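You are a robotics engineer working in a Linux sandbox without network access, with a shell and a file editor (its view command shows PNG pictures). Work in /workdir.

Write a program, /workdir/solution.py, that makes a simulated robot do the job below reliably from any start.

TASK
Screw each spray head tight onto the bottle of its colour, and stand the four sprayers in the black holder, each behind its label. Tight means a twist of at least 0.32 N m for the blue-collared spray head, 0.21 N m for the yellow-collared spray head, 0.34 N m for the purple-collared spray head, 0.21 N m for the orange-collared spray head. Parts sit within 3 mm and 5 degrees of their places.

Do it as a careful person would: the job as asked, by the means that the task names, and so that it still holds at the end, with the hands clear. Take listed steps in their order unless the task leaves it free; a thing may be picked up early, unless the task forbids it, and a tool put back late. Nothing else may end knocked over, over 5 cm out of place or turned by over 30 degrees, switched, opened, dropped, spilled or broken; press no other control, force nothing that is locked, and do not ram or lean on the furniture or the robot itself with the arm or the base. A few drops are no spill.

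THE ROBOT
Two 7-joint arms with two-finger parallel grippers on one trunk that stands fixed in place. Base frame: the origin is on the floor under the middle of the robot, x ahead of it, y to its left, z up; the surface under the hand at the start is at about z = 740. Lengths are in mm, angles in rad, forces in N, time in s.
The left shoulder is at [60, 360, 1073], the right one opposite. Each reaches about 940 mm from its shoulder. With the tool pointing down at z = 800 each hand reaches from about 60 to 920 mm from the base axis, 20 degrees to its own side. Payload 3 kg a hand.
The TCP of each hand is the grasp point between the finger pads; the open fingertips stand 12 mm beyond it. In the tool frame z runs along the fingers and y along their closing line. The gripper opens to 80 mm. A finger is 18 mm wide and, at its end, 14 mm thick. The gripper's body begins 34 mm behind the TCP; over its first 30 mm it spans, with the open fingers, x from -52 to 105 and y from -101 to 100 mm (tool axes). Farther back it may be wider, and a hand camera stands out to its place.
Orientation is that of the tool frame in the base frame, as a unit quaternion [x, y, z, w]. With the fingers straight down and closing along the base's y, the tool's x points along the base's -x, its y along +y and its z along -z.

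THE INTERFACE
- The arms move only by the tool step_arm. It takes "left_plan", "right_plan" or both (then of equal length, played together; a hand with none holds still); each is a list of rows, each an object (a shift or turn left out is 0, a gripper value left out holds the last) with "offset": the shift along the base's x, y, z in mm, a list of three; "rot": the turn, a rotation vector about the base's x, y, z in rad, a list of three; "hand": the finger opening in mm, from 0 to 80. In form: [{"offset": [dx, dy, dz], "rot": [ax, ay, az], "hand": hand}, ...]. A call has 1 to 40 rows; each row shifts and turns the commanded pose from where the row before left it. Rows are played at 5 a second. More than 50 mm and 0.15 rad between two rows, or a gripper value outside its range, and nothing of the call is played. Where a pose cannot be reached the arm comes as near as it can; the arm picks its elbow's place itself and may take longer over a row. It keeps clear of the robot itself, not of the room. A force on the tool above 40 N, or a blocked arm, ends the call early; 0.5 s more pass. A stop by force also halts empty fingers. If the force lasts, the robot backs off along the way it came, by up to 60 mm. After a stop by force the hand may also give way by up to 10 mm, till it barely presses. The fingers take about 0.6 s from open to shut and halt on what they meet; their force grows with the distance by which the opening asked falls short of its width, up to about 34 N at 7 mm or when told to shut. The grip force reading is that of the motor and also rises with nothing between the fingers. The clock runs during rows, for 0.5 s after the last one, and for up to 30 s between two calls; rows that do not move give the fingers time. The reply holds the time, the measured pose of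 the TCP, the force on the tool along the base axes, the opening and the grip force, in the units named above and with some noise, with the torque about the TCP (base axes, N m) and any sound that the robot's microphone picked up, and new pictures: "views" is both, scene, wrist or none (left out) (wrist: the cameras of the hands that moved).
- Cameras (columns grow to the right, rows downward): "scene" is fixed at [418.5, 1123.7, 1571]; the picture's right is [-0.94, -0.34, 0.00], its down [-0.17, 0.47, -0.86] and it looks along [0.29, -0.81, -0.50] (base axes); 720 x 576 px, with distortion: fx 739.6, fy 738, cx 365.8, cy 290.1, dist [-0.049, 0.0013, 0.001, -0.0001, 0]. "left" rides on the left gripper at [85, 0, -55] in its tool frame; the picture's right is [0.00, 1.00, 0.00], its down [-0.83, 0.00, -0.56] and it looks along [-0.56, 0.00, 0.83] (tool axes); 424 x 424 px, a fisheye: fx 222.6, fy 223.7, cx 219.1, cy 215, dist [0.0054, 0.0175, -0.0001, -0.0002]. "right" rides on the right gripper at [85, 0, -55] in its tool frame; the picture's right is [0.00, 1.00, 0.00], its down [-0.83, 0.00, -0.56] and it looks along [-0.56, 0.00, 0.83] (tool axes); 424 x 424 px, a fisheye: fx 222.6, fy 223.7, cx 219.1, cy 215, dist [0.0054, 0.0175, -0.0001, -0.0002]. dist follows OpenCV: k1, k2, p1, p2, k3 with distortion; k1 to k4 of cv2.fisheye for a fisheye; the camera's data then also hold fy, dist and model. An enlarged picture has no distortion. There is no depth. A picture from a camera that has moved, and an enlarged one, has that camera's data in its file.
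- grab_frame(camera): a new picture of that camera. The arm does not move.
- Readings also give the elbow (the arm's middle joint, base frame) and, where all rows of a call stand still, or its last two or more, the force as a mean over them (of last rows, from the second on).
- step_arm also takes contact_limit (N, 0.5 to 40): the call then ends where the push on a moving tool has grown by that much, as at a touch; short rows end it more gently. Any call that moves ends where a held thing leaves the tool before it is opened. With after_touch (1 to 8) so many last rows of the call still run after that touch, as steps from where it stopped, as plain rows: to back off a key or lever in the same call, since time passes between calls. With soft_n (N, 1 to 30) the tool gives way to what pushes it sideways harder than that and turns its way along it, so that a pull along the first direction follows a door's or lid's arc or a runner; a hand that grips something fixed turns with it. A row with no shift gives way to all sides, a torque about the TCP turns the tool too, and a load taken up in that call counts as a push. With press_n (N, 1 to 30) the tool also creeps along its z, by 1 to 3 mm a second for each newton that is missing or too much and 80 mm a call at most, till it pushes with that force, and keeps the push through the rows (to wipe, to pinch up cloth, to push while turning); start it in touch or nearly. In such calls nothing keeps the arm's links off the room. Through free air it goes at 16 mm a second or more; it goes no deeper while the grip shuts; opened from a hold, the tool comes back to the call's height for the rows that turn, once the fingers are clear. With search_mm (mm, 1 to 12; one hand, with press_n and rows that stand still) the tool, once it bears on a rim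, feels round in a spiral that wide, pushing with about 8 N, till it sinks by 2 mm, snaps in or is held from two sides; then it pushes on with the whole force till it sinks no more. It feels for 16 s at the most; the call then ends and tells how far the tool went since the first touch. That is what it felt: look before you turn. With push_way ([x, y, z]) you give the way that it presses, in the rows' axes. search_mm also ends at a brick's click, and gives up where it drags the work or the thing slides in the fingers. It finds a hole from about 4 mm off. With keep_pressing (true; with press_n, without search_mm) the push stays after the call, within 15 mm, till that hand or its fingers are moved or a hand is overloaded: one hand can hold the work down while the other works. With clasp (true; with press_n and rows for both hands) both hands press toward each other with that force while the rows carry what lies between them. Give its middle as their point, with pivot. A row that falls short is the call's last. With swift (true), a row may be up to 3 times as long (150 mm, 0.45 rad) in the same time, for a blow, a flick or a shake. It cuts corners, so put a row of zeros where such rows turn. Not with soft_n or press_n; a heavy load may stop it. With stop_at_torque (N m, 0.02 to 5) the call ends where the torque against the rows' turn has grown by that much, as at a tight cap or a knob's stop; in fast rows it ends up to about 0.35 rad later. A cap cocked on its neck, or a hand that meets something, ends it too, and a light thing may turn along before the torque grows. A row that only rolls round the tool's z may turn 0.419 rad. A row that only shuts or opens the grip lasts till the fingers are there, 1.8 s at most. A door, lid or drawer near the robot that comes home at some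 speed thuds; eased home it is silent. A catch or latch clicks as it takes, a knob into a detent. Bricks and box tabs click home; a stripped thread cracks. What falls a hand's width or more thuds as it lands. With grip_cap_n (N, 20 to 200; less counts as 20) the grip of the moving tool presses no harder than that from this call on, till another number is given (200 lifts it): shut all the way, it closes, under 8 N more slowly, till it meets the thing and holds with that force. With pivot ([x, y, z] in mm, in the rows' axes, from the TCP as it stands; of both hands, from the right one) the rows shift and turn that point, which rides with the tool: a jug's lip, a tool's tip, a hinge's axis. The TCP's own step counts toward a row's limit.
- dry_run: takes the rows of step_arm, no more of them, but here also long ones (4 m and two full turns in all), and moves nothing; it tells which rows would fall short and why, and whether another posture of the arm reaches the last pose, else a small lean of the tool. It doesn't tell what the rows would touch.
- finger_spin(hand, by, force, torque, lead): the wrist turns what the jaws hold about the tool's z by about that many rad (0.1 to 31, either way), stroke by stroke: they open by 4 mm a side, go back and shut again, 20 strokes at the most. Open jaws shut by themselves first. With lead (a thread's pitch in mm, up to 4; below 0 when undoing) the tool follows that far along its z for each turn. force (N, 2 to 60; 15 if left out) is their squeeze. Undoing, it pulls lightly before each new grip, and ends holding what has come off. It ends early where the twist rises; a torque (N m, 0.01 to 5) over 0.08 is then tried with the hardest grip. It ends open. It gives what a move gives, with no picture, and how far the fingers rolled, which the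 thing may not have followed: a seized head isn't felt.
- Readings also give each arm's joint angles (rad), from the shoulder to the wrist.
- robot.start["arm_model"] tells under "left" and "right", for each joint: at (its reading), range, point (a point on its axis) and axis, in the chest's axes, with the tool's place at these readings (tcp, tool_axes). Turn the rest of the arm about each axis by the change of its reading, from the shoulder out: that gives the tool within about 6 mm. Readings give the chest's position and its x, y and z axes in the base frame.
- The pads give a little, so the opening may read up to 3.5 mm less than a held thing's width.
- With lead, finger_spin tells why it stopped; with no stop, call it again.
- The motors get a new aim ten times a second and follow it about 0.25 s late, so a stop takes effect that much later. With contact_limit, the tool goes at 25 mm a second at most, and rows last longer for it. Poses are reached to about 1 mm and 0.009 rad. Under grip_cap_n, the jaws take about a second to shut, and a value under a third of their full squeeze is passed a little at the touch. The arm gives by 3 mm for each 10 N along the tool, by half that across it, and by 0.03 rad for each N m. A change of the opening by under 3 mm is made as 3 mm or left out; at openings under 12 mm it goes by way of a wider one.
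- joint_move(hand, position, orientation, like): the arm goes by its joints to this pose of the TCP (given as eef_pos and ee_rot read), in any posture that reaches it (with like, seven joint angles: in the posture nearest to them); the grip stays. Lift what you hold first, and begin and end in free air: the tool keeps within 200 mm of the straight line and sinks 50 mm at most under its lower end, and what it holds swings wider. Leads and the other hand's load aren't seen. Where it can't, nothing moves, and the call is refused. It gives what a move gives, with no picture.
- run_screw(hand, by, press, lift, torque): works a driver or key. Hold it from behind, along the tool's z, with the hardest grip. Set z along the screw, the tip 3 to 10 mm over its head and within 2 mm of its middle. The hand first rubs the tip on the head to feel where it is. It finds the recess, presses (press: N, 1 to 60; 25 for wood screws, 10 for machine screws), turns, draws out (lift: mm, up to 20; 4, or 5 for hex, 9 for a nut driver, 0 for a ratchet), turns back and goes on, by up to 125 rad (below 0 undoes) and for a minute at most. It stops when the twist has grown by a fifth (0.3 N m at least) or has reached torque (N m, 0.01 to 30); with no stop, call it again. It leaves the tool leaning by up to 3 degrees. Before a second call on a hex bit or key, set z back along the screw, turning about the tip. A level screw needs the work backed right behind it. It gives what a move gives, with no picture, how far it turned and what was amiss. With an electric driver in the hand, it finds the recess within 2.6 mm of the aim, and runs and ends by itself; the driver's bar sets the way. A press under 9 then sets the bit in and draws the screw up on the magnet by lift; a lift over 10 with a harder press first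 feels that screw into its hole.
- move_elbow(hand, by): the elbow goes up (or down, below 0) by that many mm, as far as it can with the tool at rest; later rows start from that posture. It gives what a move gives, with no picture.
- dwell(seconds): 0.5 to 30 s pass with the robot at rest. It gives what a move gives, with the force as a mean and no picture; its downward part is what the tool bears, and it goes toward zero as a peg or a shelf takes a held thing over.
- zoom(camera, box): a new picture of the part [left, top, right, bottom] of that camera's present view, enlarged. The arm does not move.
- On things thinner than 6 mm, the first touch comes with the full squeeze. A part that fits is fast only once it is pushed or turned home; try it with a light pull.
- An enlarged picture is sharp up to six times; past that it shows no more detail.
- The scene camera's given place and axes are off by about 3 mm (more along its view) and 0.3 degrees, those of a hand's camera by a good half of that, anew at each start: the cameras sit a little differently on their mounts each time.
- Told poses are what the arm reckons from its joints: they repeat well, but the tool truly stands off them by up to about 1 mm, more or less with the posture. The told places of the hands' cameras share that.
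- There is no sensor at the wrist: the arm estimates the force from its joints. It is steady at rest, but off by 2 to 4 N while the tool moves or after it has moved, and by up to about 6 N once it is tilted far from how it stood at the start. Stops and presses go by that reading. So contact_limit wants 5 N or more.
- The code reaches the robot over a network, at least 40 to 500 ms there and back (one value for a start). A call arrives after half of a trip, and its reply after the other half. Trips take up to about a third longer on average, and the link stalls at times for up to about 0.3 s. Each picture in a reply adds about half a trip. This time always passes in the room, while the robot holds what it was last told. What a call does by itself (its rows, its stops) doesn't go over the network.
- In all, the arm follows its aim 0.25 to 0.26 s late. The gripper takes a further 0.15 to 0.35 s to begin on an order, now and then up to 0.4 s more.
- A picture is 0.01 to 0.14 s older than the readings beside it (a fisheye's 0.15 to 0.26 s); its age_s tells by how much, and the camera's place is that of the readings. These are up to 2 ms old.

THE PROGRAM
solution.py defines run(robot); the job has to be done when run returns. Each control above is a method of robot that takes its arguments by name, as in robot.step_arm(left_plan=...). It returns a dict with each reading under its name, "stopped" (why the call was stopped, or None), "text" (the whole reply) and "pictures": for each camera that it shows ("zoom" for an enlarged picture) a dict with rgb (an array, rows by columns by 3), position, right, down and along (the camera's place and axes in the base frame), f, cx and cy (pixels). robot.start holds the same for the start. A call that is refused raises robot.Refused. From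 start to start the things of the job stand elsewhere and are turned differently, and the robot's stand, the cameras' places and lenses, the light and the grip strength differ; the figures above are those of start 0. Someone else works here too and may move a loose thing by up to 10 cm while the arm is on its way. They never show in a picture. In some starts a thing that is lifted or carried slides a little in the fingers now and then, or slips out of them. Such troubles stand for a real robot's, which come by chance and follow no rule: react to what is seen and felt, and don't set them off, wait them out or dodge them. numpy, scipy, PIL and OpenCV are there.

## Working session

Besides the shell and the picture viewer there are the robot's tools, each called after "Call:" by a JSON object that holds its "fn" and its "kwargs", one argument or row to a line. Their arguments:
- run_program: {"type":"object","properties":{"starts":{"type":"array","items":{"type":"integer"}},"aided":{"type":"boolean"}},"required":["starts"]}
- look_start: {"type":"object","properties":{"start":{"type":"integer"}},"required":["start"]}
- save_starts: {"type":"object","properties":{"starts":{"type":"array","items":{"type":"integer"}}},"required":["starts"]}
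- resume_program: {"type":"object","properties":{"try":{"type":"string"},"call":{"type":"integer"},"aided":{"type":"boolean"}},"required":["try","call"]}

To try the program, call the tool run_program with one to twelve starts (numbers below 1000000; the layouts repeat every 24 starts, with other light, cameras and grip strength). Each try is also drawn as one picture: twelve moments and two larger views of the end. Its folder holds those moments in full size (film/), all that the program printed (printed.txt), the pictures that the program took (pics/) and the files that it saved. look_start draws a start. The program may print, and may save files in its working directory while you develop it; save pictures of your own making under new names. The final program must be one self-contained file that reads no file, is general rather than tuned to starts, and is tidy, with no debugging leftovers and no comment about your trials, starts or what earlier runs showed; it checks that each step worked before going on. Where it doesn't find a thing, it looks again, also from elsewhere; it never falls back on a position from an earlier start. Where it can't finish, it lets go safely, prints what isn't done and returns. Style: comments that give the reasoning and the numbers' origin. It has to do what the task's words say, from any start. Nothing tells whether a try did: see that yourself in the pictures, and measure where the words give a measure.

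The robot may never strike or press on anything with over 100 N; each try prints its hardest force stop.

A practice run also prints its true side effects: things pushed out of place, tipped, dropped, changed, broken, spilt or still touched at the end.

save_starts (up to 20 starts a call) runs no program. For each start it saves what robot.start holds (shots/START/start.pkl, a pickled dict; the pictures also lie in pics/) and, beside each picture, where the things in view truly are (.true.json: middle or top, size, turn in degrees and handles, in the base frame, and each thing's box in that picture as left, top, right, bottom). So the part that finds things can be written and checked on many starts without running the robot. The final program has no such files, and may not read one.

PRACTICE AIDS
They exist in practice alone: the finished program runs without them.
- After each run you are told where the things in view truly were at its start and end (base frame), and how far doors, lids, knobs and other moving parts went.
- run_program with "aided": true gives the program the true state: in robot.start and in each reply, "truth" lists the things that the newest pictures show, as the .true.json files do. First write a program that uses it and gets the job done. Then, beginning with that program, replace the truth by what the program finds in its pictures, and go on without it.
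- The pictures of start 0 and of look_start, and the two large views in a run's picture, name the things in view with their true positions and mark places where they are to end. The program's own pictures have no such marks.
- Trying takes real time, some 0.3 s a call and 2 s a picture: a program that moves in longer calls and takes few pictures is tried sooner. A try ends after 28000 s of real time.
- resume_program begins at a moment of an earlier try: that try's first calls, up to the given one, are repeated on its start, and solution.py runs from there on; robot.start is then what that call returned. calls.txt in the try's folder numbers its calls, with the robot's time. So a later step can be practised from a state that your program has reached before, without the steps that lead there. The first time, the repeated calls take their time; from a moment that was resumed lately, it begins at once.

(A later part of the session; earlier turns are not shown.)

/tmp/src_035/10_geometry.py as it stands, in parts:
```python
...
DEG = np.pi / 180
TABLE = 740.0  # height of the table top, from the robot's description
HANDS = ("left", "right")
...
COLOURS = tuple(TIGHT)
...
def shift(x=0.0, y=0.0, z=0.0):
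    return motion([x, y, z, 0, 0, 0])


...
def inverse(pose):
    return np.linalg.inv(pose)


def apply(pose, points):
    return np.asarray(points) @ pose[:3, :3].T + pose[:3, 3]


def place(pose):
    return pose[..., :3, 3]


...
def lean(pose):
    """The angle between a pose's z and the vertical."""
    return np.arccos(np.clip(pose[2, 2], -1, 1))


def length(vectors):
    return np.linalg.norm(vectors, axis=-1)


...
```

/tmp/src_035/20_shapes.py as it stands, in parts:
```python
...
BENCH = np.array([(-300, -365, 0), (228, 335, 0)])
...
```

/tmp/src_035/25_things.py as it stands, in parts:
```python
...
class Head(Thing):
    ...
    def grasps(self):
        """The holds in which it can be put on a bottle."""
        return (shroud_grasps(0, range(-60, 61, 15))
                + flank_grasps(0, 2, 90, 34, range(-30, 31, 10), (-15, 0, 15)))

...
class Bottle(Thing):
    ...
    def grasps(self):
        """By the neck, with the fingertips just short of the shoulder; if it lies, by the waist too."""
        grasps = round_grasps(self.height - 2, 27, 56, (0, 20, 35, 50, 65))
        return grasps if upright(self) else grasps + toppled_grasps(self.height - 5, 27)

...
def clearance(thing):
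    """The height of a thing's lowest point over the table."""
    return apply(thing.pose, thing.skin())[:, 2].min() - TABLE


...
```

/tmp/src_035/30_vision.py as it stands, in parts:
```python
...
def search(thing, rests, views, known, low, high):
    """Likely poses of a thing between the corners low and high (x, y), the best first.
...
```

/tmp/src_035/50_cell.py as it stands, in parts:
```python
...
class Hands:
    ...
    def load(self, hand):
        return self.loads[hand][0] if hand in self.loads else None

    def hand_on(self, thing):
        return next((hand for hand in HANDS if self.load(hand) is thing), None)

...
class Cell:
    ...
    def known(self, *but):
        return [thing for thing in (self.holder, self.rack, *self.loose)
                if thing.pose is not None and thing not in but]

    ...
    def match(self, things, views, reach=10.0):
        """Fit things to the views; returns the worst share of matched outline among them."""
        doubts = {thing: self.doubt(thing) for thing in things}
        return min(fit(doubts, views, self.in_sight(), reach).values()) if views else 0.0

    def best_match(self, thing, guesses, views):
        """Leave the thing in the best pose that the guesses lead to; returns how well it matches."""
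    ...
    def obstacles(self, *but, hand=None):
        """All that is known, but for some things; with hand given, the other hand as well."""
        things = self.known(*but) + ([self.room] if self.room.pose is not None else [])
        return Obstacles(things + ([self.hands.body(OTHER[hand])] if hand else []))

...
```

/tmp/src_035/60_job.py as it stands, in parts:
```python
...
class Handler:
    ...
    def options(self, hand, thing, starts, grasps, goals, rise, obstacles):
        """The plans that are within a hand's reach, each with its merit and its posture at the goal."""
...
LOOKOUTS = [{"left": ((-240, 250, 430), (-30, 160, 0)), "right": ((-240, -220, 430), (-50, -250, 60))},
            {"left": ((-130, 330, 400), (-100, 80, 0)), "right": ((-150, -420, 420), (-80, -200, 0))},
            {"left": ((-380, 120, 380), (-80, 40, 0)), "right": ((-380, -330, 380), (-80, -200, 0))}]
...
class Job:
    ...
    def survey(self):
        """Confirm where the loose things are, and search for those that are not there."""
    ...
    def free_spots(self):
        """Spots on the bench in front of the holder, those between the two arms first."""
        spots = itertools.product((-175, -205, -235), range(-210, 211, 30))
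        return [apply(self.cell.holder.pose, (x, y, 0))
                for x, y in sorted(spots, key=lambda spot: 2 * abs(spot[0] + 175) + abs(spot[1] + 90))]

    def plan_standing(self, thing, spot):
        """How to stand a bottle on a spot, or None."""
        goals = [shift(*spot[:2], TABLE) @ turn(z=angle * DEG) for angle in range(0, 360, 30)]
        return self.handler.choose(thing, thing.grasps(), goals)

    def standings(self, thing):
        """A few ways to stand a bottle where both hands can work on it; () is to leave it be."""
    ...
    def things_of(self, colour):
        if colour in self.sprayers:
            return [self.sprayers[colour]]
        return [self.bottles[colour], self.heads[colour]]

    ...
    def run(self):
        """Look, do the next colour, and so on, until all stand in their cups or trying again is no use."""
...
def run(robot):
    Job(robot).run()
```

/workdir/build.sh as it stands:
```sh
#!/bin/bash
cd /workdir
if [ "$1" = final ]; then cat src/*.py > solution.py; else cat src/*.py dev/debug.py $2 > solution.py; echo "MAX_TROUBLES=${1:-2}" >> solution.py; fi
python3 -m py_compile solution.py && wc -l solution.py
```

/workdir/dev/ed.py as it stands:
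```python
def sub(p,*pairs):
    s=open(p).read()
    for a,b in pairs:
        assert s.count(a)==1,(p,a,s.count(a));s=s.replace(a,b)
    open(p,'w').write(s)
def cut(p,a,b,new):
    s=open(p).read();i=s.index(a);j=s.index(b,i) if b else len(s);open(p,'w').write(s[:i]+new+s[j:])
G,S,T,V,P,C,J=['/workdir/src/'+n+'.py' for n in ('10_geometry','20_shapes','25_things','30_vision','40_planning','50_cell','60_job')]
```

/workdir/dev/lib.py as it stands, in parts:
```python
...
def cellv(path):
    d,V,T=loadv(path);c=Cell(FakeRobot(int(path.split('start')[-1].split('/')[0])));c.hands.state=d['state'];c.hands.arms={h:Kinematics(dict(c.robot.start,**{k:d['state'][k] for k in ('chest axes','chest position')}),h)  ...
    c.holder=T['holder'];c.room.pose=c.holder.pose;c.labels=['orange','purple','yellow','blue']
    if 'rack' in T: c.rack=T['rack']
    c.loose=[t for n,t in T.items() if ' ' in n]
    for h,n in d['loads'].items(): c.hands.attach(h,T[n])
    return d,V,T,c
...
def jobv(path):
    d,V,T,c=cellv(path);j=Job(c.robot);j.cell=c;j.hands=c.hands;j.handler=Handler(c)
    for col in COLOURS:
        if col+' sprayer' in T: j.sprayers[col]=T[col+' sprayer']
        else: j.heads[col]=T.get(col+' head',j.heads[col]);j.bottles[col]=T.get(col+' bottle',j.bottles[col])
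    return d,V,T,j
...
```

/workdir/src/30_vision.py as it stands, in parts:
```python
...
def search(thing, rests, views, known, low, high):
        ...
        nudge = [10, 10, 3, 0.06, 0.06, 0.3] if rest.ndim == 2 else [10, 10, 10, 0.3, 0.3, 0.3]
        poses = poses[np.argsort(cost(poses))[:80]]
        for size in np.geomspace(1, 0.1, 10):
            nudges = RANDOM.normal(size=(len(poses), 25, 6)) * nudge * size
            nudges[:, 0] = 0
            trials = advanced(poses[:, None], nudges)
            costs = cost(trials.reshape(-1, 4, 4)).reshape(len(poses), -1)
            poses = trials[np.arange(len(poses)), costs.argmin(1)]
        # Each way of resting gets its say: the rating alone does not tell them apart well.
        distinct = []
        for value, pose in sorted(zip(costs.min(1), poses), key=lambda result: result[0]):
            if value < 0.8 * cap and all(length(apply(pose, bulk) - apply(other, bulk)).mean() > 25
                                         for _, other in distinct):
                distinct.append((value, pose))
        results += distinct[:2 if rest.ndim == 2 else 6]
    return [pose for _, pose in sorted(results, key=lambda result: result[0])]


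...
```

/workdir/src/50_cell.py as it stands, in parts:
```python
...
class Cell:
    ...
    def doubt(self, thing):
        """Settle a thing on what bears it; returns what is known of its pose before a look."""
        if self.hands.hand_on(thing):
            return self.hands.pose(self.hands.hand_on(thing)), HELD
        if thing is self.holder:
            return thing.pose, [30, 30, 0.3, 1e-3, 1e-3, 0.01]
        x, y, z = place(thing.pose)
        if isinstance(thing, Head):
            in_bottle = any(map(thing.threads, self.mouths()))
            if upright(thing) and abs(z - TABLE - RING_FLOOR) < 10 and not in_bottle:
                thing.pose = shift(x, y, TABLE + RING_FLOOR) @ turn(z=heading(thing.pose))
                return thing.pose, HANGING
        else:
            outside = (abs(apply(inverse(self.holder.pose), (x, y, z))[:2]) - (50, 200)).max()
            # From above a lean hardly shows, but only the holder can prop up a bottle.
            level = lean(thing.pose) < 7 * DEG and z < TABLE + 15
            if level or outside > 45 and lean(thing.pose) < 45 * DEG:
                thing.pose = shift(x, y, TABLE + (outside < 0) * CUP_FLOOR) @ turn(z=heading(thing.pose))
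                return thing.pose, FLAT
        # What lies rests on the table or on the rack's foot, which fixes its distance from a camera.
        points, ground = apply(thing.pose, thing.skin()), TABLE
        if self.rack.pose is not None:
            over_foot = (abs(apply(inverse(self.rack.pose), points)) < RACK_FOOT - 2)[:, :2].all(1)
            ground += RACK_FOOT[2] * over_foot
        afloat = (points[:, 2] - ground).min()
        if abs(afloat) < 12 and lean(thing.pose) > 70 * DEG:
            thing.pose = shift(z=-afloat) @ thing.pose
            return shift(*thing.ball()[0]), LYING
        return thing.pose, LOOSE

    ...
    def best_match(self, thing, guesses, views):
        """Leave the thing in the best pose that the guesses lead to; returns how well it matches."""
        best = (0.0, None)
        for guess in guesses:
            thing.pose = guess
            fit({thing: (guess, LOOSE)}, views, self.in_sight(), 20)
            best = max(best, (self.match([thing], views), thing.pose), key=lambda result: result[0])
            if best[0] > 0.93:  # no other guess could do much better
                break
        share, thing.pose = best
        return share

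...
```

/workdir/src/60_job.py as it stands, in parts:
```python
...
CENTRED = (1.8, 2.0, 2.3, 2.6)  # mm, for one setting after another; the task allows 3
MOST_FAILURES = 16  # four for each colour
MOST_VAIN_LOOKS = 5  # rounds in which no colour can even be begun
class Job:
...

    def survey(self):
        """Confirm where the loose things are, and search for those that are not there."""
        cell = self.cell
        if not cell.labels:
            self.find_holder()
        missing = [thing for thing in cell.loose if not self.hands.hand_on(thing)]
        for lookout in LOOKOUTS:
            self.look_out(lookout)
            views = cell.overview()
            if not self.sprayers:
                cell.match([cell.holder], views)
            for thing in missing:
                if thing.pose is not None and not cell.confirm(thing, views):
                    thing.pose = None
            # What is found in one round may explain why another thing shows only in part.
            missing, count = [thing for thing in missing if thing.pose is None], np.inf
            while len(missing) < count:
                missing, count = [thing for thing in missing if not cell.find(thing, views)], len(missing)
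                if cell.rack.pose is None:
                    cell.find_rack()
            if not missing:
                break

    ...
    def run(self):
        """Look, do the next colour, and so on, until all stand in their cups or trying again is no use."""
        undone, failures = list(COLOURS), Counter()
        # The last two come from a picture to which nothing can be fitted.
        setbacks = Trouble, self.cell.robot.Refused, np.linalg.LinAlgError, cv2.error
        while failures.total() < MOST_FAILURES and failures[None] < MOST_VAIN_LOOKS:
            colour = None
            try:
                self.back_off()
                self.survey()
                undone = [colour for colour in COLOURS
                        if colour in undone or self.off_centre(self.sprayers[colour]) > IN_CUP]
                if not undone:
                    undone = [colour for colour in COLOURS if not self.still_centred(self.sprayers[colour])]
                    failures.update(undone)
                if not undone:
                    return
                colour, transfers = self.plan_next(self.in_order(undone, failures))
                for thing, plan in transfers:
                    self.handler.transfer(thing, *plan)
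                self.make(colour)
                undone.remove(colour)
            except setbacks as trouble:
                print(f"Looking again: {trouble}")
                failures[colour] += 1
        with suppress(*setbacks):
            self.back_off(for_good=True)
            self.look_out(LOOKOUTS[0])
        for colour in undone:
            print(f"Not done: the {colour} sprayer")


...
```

View /workdir/pics/m109.jpg

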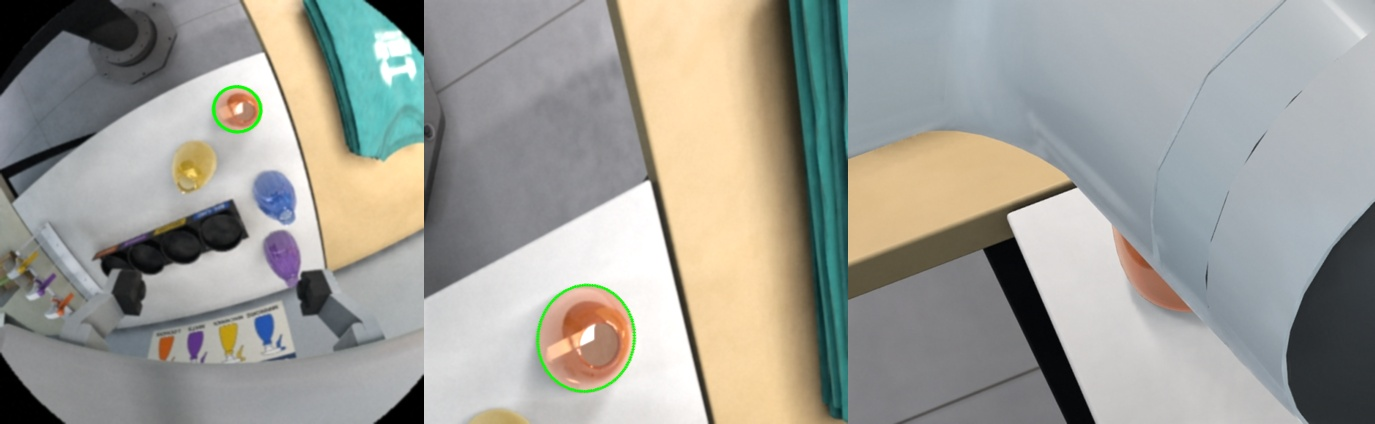

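```bash
cd /workdir && python3 - <<'E'
exec(open('dev/ed.py').read())
sub(V,("""        # Each way of resting gets its say: the rating alone does not tell them apart well.
        distinct = []
        for value, pose in sorted(zip(costs.min(1), poses), key=lambda result: result[0]):
            if value < 0.8 * cap and all(length(apply(pose, bulk) - apply(other, bulk)).mean() > 25
                                         for _, other in distinct):
                distinct.append((value, pose))
        results += distinct[:2 if rest.ndim == 2 else 6]
""","""        # Each way of resting gets its say, and at more than one place: the rating alone does not tell
        # them apart well, nor a half hidden thing from another one of its tint.
        most, most_at_a_place = (4, 2) if rest.ndim == 2 else (6, 6)
        distinct = []
        for value, pose in sorted(zip(costs.min(1), poses), key=lambda result: result[0]):
            offsets = [apply(pose, bulk) - apply(other, bulk) for _, other in distinct]
            if (value < 0.8 * cap and all(length(offset).mean() > 25 for offset in offsets)
                    and sum(length(offset.mean(0)) < 60 for offset in offsets) < most_at_a_place):
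                distinct.append((value, pose))
        results += distinct[:most]
"""))
sub(C,("""            # From above a lean hardly shows, but only the holder can prop up a bottle.
            level = lean(thing.pose) < 7 * DEG and z < TABLE + 15
            if level or outside > 45 and lean(thing.pose) < 45 * DEG:
""","""            # From above, a bottle that leans or stands on its head looks much like one on its foot;
            # but only the holder could prop it up like that.
            level = lean(thing.pose) < 7 * DEG and z < TABLE + 15
            if level or outside > 45 and abs(lean(thing.pose) - 90 * DEG) > 45 * DEG:
"""),
("""            best = max(best, (self.match([thing], views), thing.pose), key=lambda result: result[0])
""","""            share = self.match([thing], views)
            if share > best[0] and clearance(thing) > -12:  # nothing can be sunk in the table
                best = share, thing.pose
"""))
sub(J,('''    def survey(self):
        """Confirm where the loose things are, and search for those that are not there."""
''','''    def survey(self, things, first=0):
        """Confirm where things are, and search for those that are not there, from this lookout on."""
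'''),
("""        missing = [thing for thing in cell.loose if not self.hands.hand_on(thing)]
        for lookout in LOOKOUTS:
""","""        missing = [thing for thing in things if not self.hands.hand_on(thing)]
        for lookout in LOOKOUTS[first:] + LOOKOUTS[:first]:
"""),
("MOST_FAILURES = 16  # four for each colour","MOST_FAILURES = 24  # six for each colour"),
("""        undone, failures = list(COLOURS), Counter()
""","""        undone, failures, doubtful = list(COLOURS), Counter(), []
"""),
("""                self.survey()
""","""                self.survey(self.cell.loose)
                if doubtful:  # the same view may mislead in the same way each time
                    self.survey(doubtful, 1 + failures.total() % 2)
"""),
("""                undone.remove(colour)
""","""                undone.remove(colour)
                doubtful = []
"""),
("""                failures[colour] += 1
""","""                failures[colour] += 1
                doubtful = [thing for other in undone for thing in self.things_of(other)
                            if colour is None or other == colour and failures[colour] > 1]
"""))
E
cat > /tmp/a.py <<'E'
exec(open('/workdir/dev/lib.py').read())
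from multiprocessing import Pool
def one(run):
    d,V,T,c=cellv(run+'/v001.pkl')
    if not any(v.fisheye for v in V): return ''
    tr={}
    for f in glob.glob(f"/workdir/shots/{int(run.split('start')[-1])%24}/pics/*.true.json"):
        for t in json.load(open(f))['things']: tr[t['name']]=t['centre']
    c.loose=[Bottle(k) for k in COLOURS];o=''
    low, high = apply(c.holder.pose, BENCH + [(-40, -110, 0), (-22, 90, 0)])[:, :2]
    for t in c.loose:
        G=search(t,t.rests,V,c.known(t),low,high);P=shift(*tr[t.name][:2],TABLE)
        k=next((i for i,g in enumerate(G) if lean(g)<.6 and length(place(g-P))<35),None)
        s=c.best_match(t,G,V);e=length(place(t.pose-P)) if t.pose is not None else 999
        if k!=0 or s<.85 or e>6: o+=f' {t.name[:3]} k{k} s{s:.2f} e{e:.0f};'
        t.pose=P
    return o and run.split('/')[-1]+o+'\n'
R=sorted(glob.glob('/workdir/runs/03[346]_*')+glob.glob('/workdir/runs/029_*'))
print(len(R));print(''.join(Pool(2).map(one,R+[R[-1]]*3)))
E
OMP_NUM_THREADS=1 python3 /tmp/a.py
```

```text
33
029_start50 ora k1 s0.97 e0;
029_start51 blu k2 s0.97 e4;
029_start53 yel k1 s0.98 e2;
029_start54 blu k2 s0.97 e1;
029_start57 blu k1 s0.96 e4; pur k2 s0.97 e5;
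029_start60 blu k2 s0.96 e2;
029_start61 pur k2 s0.93 e3;
029_start64 ora k4 s0.96 e3;
033_start78 blu k2 s0.96 e4; yel k3 s0.90 e3; ora k1 s0.96 e5;
033_start92 pur k2 s0.98 e4;
034_start105 blu k1 s0.97 e2;
034_start106 blu k2 s0.97 e2;
034_start107 pur k4 s0.94 e4;
034_start96 pur k2 s0.98 e3;
036_start109 blu k2 s0.97 e2; yel k2 s0.93 e2; pur k4 s0.94 e3; ora k4 s0.97 e4;
036_start109 blu k2 s0.97 e2; yel k2 s0.93 e2; pur k4 s0.94 e3; ora k4 s0.97 e4;
036_start109 yel k2 s0.93 e2; pur k4 s0.94 e3; ora k4 s0.97 e4;
036_start109 blu k2 s0.97 e2; yel k5 s0.93 e2; pur k4 s0.94 e3; ora k2 s0.97 e4;
```

```bash
cd /workdir && cat > /tmp/a.py <<'E'
exec(open('/workdir/dev/lib.py').read())
from multiprocessing import Pool
def one(a):
    run,n,name=a;t0=time.time()
    d,V,T,j=jobv(f'/workdir/runs/{run}/v{n:03d}.pkl');t=T[name];c=j.cell;H=j.handler
    rel=inverse(c.holder.pose)@t.pose
    o=f'{run} {name} foot {place(rel).round()} axis {rel[:3,2].round(2)} holder {place(c.holder.pose)[:2].round()}'
    ob=c.obstacles(t)
    for h in HANDS:
        op=list(H.options(h,t,[t.pose],t.grasps(),[t.pose],60,ob))
        o+=f"\n   {h}: "+str(Counter((round(p.grasp.width),round(180-lean(p.grasp.pose)/DEG)) for _,p,_ in op).most_common())
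    o+=f'\n   standing {next(j.standings(t),None) is not None}; any spot {[place(inverse(c.holder.pose)@shift(*s))[:2].round().tolist() for s in j.free_spots()[:30:3] if j.plan_standing(t,s)]} {time.time()-t0:.0f}s'
    return o
for o in Pool(2).imap(one,[('033_start94',52,'yellow sprayer'),('031_start76',61,'purple sprayer'),('031_start78',24,'yellow sprayer'),('032_start92',59,'orange sprayer'),('031_start87',44,'purple bottle')]): print(o.replace(', ',','))
E
OMP_NUM_THREADS=1 python3 /tmp/a.py
```

```text
033_start94 yellow sprayer foot [-53. -99.  80.] axis [ 0.81  0.51 -0.29] holder [767. 113.]
   left: []
   right: []
   standing False; any spot [] 6s
031_start76 purple sprayer foot [ -2. -38.  95.] axis [ 0.73  0.5  -0.47] holder [767.  12.]
   left: []
   right: []
   standing False; any spot [] 6s
031_start78 yellow sprayer foot [27. 28. 71.] axis [ 0.99  0.17 -0.03] holder [ 667. -189.]
   left: []
   right: []
   standing False; any spot [] 7s
032_start92 orange sprayer foot [-118. -187.   87.] axis [ 0.95  0.07 -0.29] holder [770.  12.]
   left: []
   right: []
   standing False; any spot [] 7s
031_start87 purple bottle foot [ 66. 215.  40.] axis [-0.63  0.78 -0.02] holder [769.  12.]
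   left: []
   right: []
   standing False; any spot [] 12s
```

```bash
cd /workdir && ./build.sh final && awk 'length>110' solution.py | head; wc -l solution.py; diff /tmp/final_035.py solution.py; python3 -c "import ast,sys; ast.parse(open('/workdir/solution.py').read()); print('ok')"
```

```text
2153 solution.py
2153 solution.py
725c725,727
<         # Each way of resting gets its say: the rating alone does not tell them apart well.
---
>         # Each way of resting gets its say, and at more than one place: the rating alone does not tell
>         # them apart well, nor a half hidden thing from another one of its tint.
>         most, most_at_a_place = (4, 2) if rest.ndim == 2 else (6, 6)
728,729c730,732
<             if value < 0.8 * cap and all(length(apply(pose, bulk) - apply(other, bulk)).mean() > 25
<                                          for _, other in distinct):
---
>             offsets = [apply(pose, bulk) - apply(other, bulk) for _, other in distinct]
>             if (value < 0.8 * cap and all(length(offset).mean() > 25 for offset in offsets)
>                     and sum(length(offset.mean(0)) < 60 for offset in offsets) < most_at_a_place):
731c734
<         results += distinct[:2 if rest.ndim == 2 else 6]
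---
>         results += distinct[:most]
1291c1294,1295
<             # From above a lean hardly shows, but only the holder can prop up a bottle.
---
>             # From above, a bottle that leans or stands on its head looks much like one on its foot;
>             # but only the holder could prop it up like that.
1293c1297
<             if level or outside > 45 and lean(thing.pose) < 45 * DEG:
---
>             if level or outside > 45 and abs(lean(thing.pose) - 90 * DEG) > 45 * DEG:
1318c1322,1324
<             best = max(best, (self.match([thing], views), thing.pose), key=lambda result: result[0])
---
>             share = self.match([thing], views)
>             if share > best[0] and clearance(thing) > -12:  # nothing can be sunk in the table
>                 best = share, thing.pose
1634c1640
< MOST_FAILURES = 16  # four for each colour
---
> MOST_FAILURES = 24  # six for each colour
1674,1675c1680,1681
<     def survey(self):
<         """Confirm where the loose things are, and search for those that are not there."""
---
>     def survey(self, things, first=0):
>         """Confirm where things are, and search for those that are not there, from this lookout on."""
1679,1680c1685,1686
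<         missing = [thing for thing in cell.loose if not self.hands.hand_on(thing)]
<         for lookout in LOOKOUTS:
---
>         missing = [thing for thing in things if not self.hands.hand_on(thing)]
>         for lookout in LOOKOUTS[first:] + LOOKOUTS[:first]:
2111c2117
<         undone, failures = list(COLOURS), Counter()
---
>         undone, failures, doubtful = list(COLOURS), Counter(), []
2118c2124,2126
<                 self.survey()
---
>                 self.survey(self.cell.loose)
>                 if doubtful:  # the same view may mislead in the same way each time
>                     self.survey(doubtful, 1 + failures.total() % 2)
2130a2139
>                 doubtful = []
2133a2143,2144
>                 doubtful = [thing for other in undone for thing in self.things_of(other)
>                             if colour is None or other == colour and failures[colour] > 1]
ok
```

Call:
{"fn": "run_program", "kwargs": {
  "starts": [109,110]
}}

```text
start 109: the program ran to its end; ended at 1316 s after 740 calls; force stops 0; side effects: none; picture: runs/037_start109/film.png
truly, at the start (base frame, mm): blue bottle middle [715.0, 295.0, 809.0], turned -81.0 degrees; yellow bottle middle [605.0, 177.0, 811.0], turned -102.0 degrees; purple bottle middle [861.0, 273.0, 809.0], turned -117.0 degrees; orange bottle middle [545.0, 289.0, 811.0], turned -93.0 degrees; blue-collared spray head middle [813.0, -285.0, 839.0], turned -90.0 degrees; yellow-collared spray head middle [603.0, -285.0, 839.0], turned -90.0 degrees; purple-collared spray head middle [673.0, -285.0, 839.0], turned -90.0 degrees; orange-collared spray head middle [743.0, -285.0, 839.0], turned -90.0 degrees; yellow trigger middle [603.0, -257.0, 885.0], turned to -0.0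 degrees (shut 0.0, open 20.0); purple trigger middle [673.0, -257.0, 885.0], turned to -0.0 degrees (shut 0.0, open 20.0); orange trigger middle [743.0, -257.0, 885.0], turned to -0.0 degrees (shut 0.0, open 20.0); blue trigger middle [813.0, -257.0, 885.0], turned to -0.0 degrees (shut 0.0, open 20.0)
truly, at the end (base frame, mm): blue bottle middle [768.0, 162.0, 813.0], turned -127.0 degrees; yellow bottle middle [768.0, 62.0, 815.0], turned -138.0 degrees; purple bottle middle [768.0, -37.0, 813.0], turned -166.0 degrees; orange bottle middle [768.0, -138.0, 815.0], turned -132.0 degrees; blue-collared spray head middle [785.0, 162.0, 843.0], turned 179.0 degrees; yellow-collared spray head middle [785.0, 62.0, 846.0], turned -179.0 degrees; purple-collared spray head middle [785.0, -37.0, 843.0], turned -179.0 degrees; orange-collared spray head middle [785.0, -138.0, 846.0], turned 179.0 degrees; orange trigger middle [814.0, -138.0, 892.0], turned to -0.0 degrees (shut 0.0, open 20.0); blue trigger middle [813.0, 162.0, 889.0], turned to -0.0 degrees (shut 0.0, open 20.0); yellow trigger middle [813.0, 63.0, 892.0], turned to -0.0 degrees (shut 0.0, open 20.0); purple trigger middle [813.0, -36.0, 889.0], turned to -0.0 degrees (shut 0.0, open 20.0)
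truly, parts that move: yellow trigger turns from 0 (shut) to 20 (open) degrees: -0 at the start, -0 to -0 on the way, -0 at the end; purple trigger turns from 0 (shut) to 20 (open) degrees: -0 at the start, -0 to -0 on the way, -0 at the end; orange trigger turns from 0 (shut) to 20 (open) degrees: -0 at the start, -0 to -0 on the way, -0 at the end; blue trigger turns from 0 (shut) to 20 (open) degrees: -0 at the start, -0 to -0 on the way, -0 at the end
Looking again: the purple bottle is not where it was

start 110: the program ran to its end; ended at 1397 s after 756 calls; force stops 0; side effects: none; picture: runs/037_start110/film.png
truly, at the start (base frame, mm): blue bottle middle [696.0, 286.0, 809.0], turned -88.0 degrees; yellow bottle middle [580.0, 156.0, 811.0], turned 77.0 degrees; purple bottle middle [869.0, 248.0, 809.0], turned -58.0 degrees; orange bottle middle [587.0, 296.0, 811.0], turned -71.0 degrees; blue-collared spray head middle [813.0, -285.0, 839.0], turned -90.0 degrees; yellow-collared spray head middle [603.0, -285.0, 839.0], turned -90.0 degrees; purple-collared spray head middle [673.0, -285.0, 839.0], turned -90.0 degrees; orange-collared spray head middle [743.0, -285.0, 839.0], turned -90.0 degrees; yellow trigger middle [603.0, -257.0, 885.0], turned to -0.0 degrees (shut 0.0, open 20.0); purple trigger middle [673.0, -257.0, 885.0], turned to -0.0 degrees (shut 0.0, open 20.0); orange trigger middle [743.0, -257.0, 885.0], turned to -0.0 degrees (shut 0.0, open 20.0); blue trigger middle [813.0, -257.0, 885.0], turned to -0.0 degrees (shut 0.0, open 20.0)
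truly, at the end (base frame, mm): blue bottle middle [767.0, 163.0, 813.0], turned -135.0 degrees; yellow bottle middle [768.0, 63.0, 815.0], turned 49.0 degrees; purple bottle middle [767.0, -37.0, 813.0], turned -98.0 degrees; orange bottle middle [767.0, -138.0, 815.0], turned -118.0 degrees; blue-collared spray head middle [784.0, 163.0, 843.0], turned 180.0 degrees; yellow-collared spray head middle [785.0, 63.0, 846.0], turned -179.0 degrees; purple-collared spray head middle [785.0, -37.0, 843.0], turned -179.0 degrees; orange-collared spray head middle [784.0, -138.0, 846.0], turned 179.0 degrees; orange trigger middle [813.0, -138.0, 892.0], turned to -0.0 degrees (shut 0.0, open 20.0); blue trigger middle [813.0, 163.0, 889.0], turned to -0.0 degrees (shut 0.0, open 20.0); yellow trigger middle [814.0, 64.0, 892.0], turned to -0.0 degrees (shut 0.0, open 20.0); purple trigger middle [813.0, -36.0, 889.0], turned to -0.0 degrees (shut 0.0, open 20.0)
truly, parts that move: yellow trigger turns from 0 (shut) to 20 (open) degrees: -0 at the start, -0 to -0 on the way, -0 at the end; purple trigger turns from 0 (shut) to 20 (open) degrees: -0 at the start, -0 to -0 on the way, -0 at the end; orange trigger turns from 0 (shut) to 20 (open) degrees: -0 at the start, -0 to -0 on the way, -0 at the end; blue trigger turns from 0 (shut) to 20 (open) degrees: -0 at the start, -0 to -0 on the way, -0 at the end
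Looking again: the blue bottle slipped out of the left hand
Looking again: the purple head slipped out of the right hand
```

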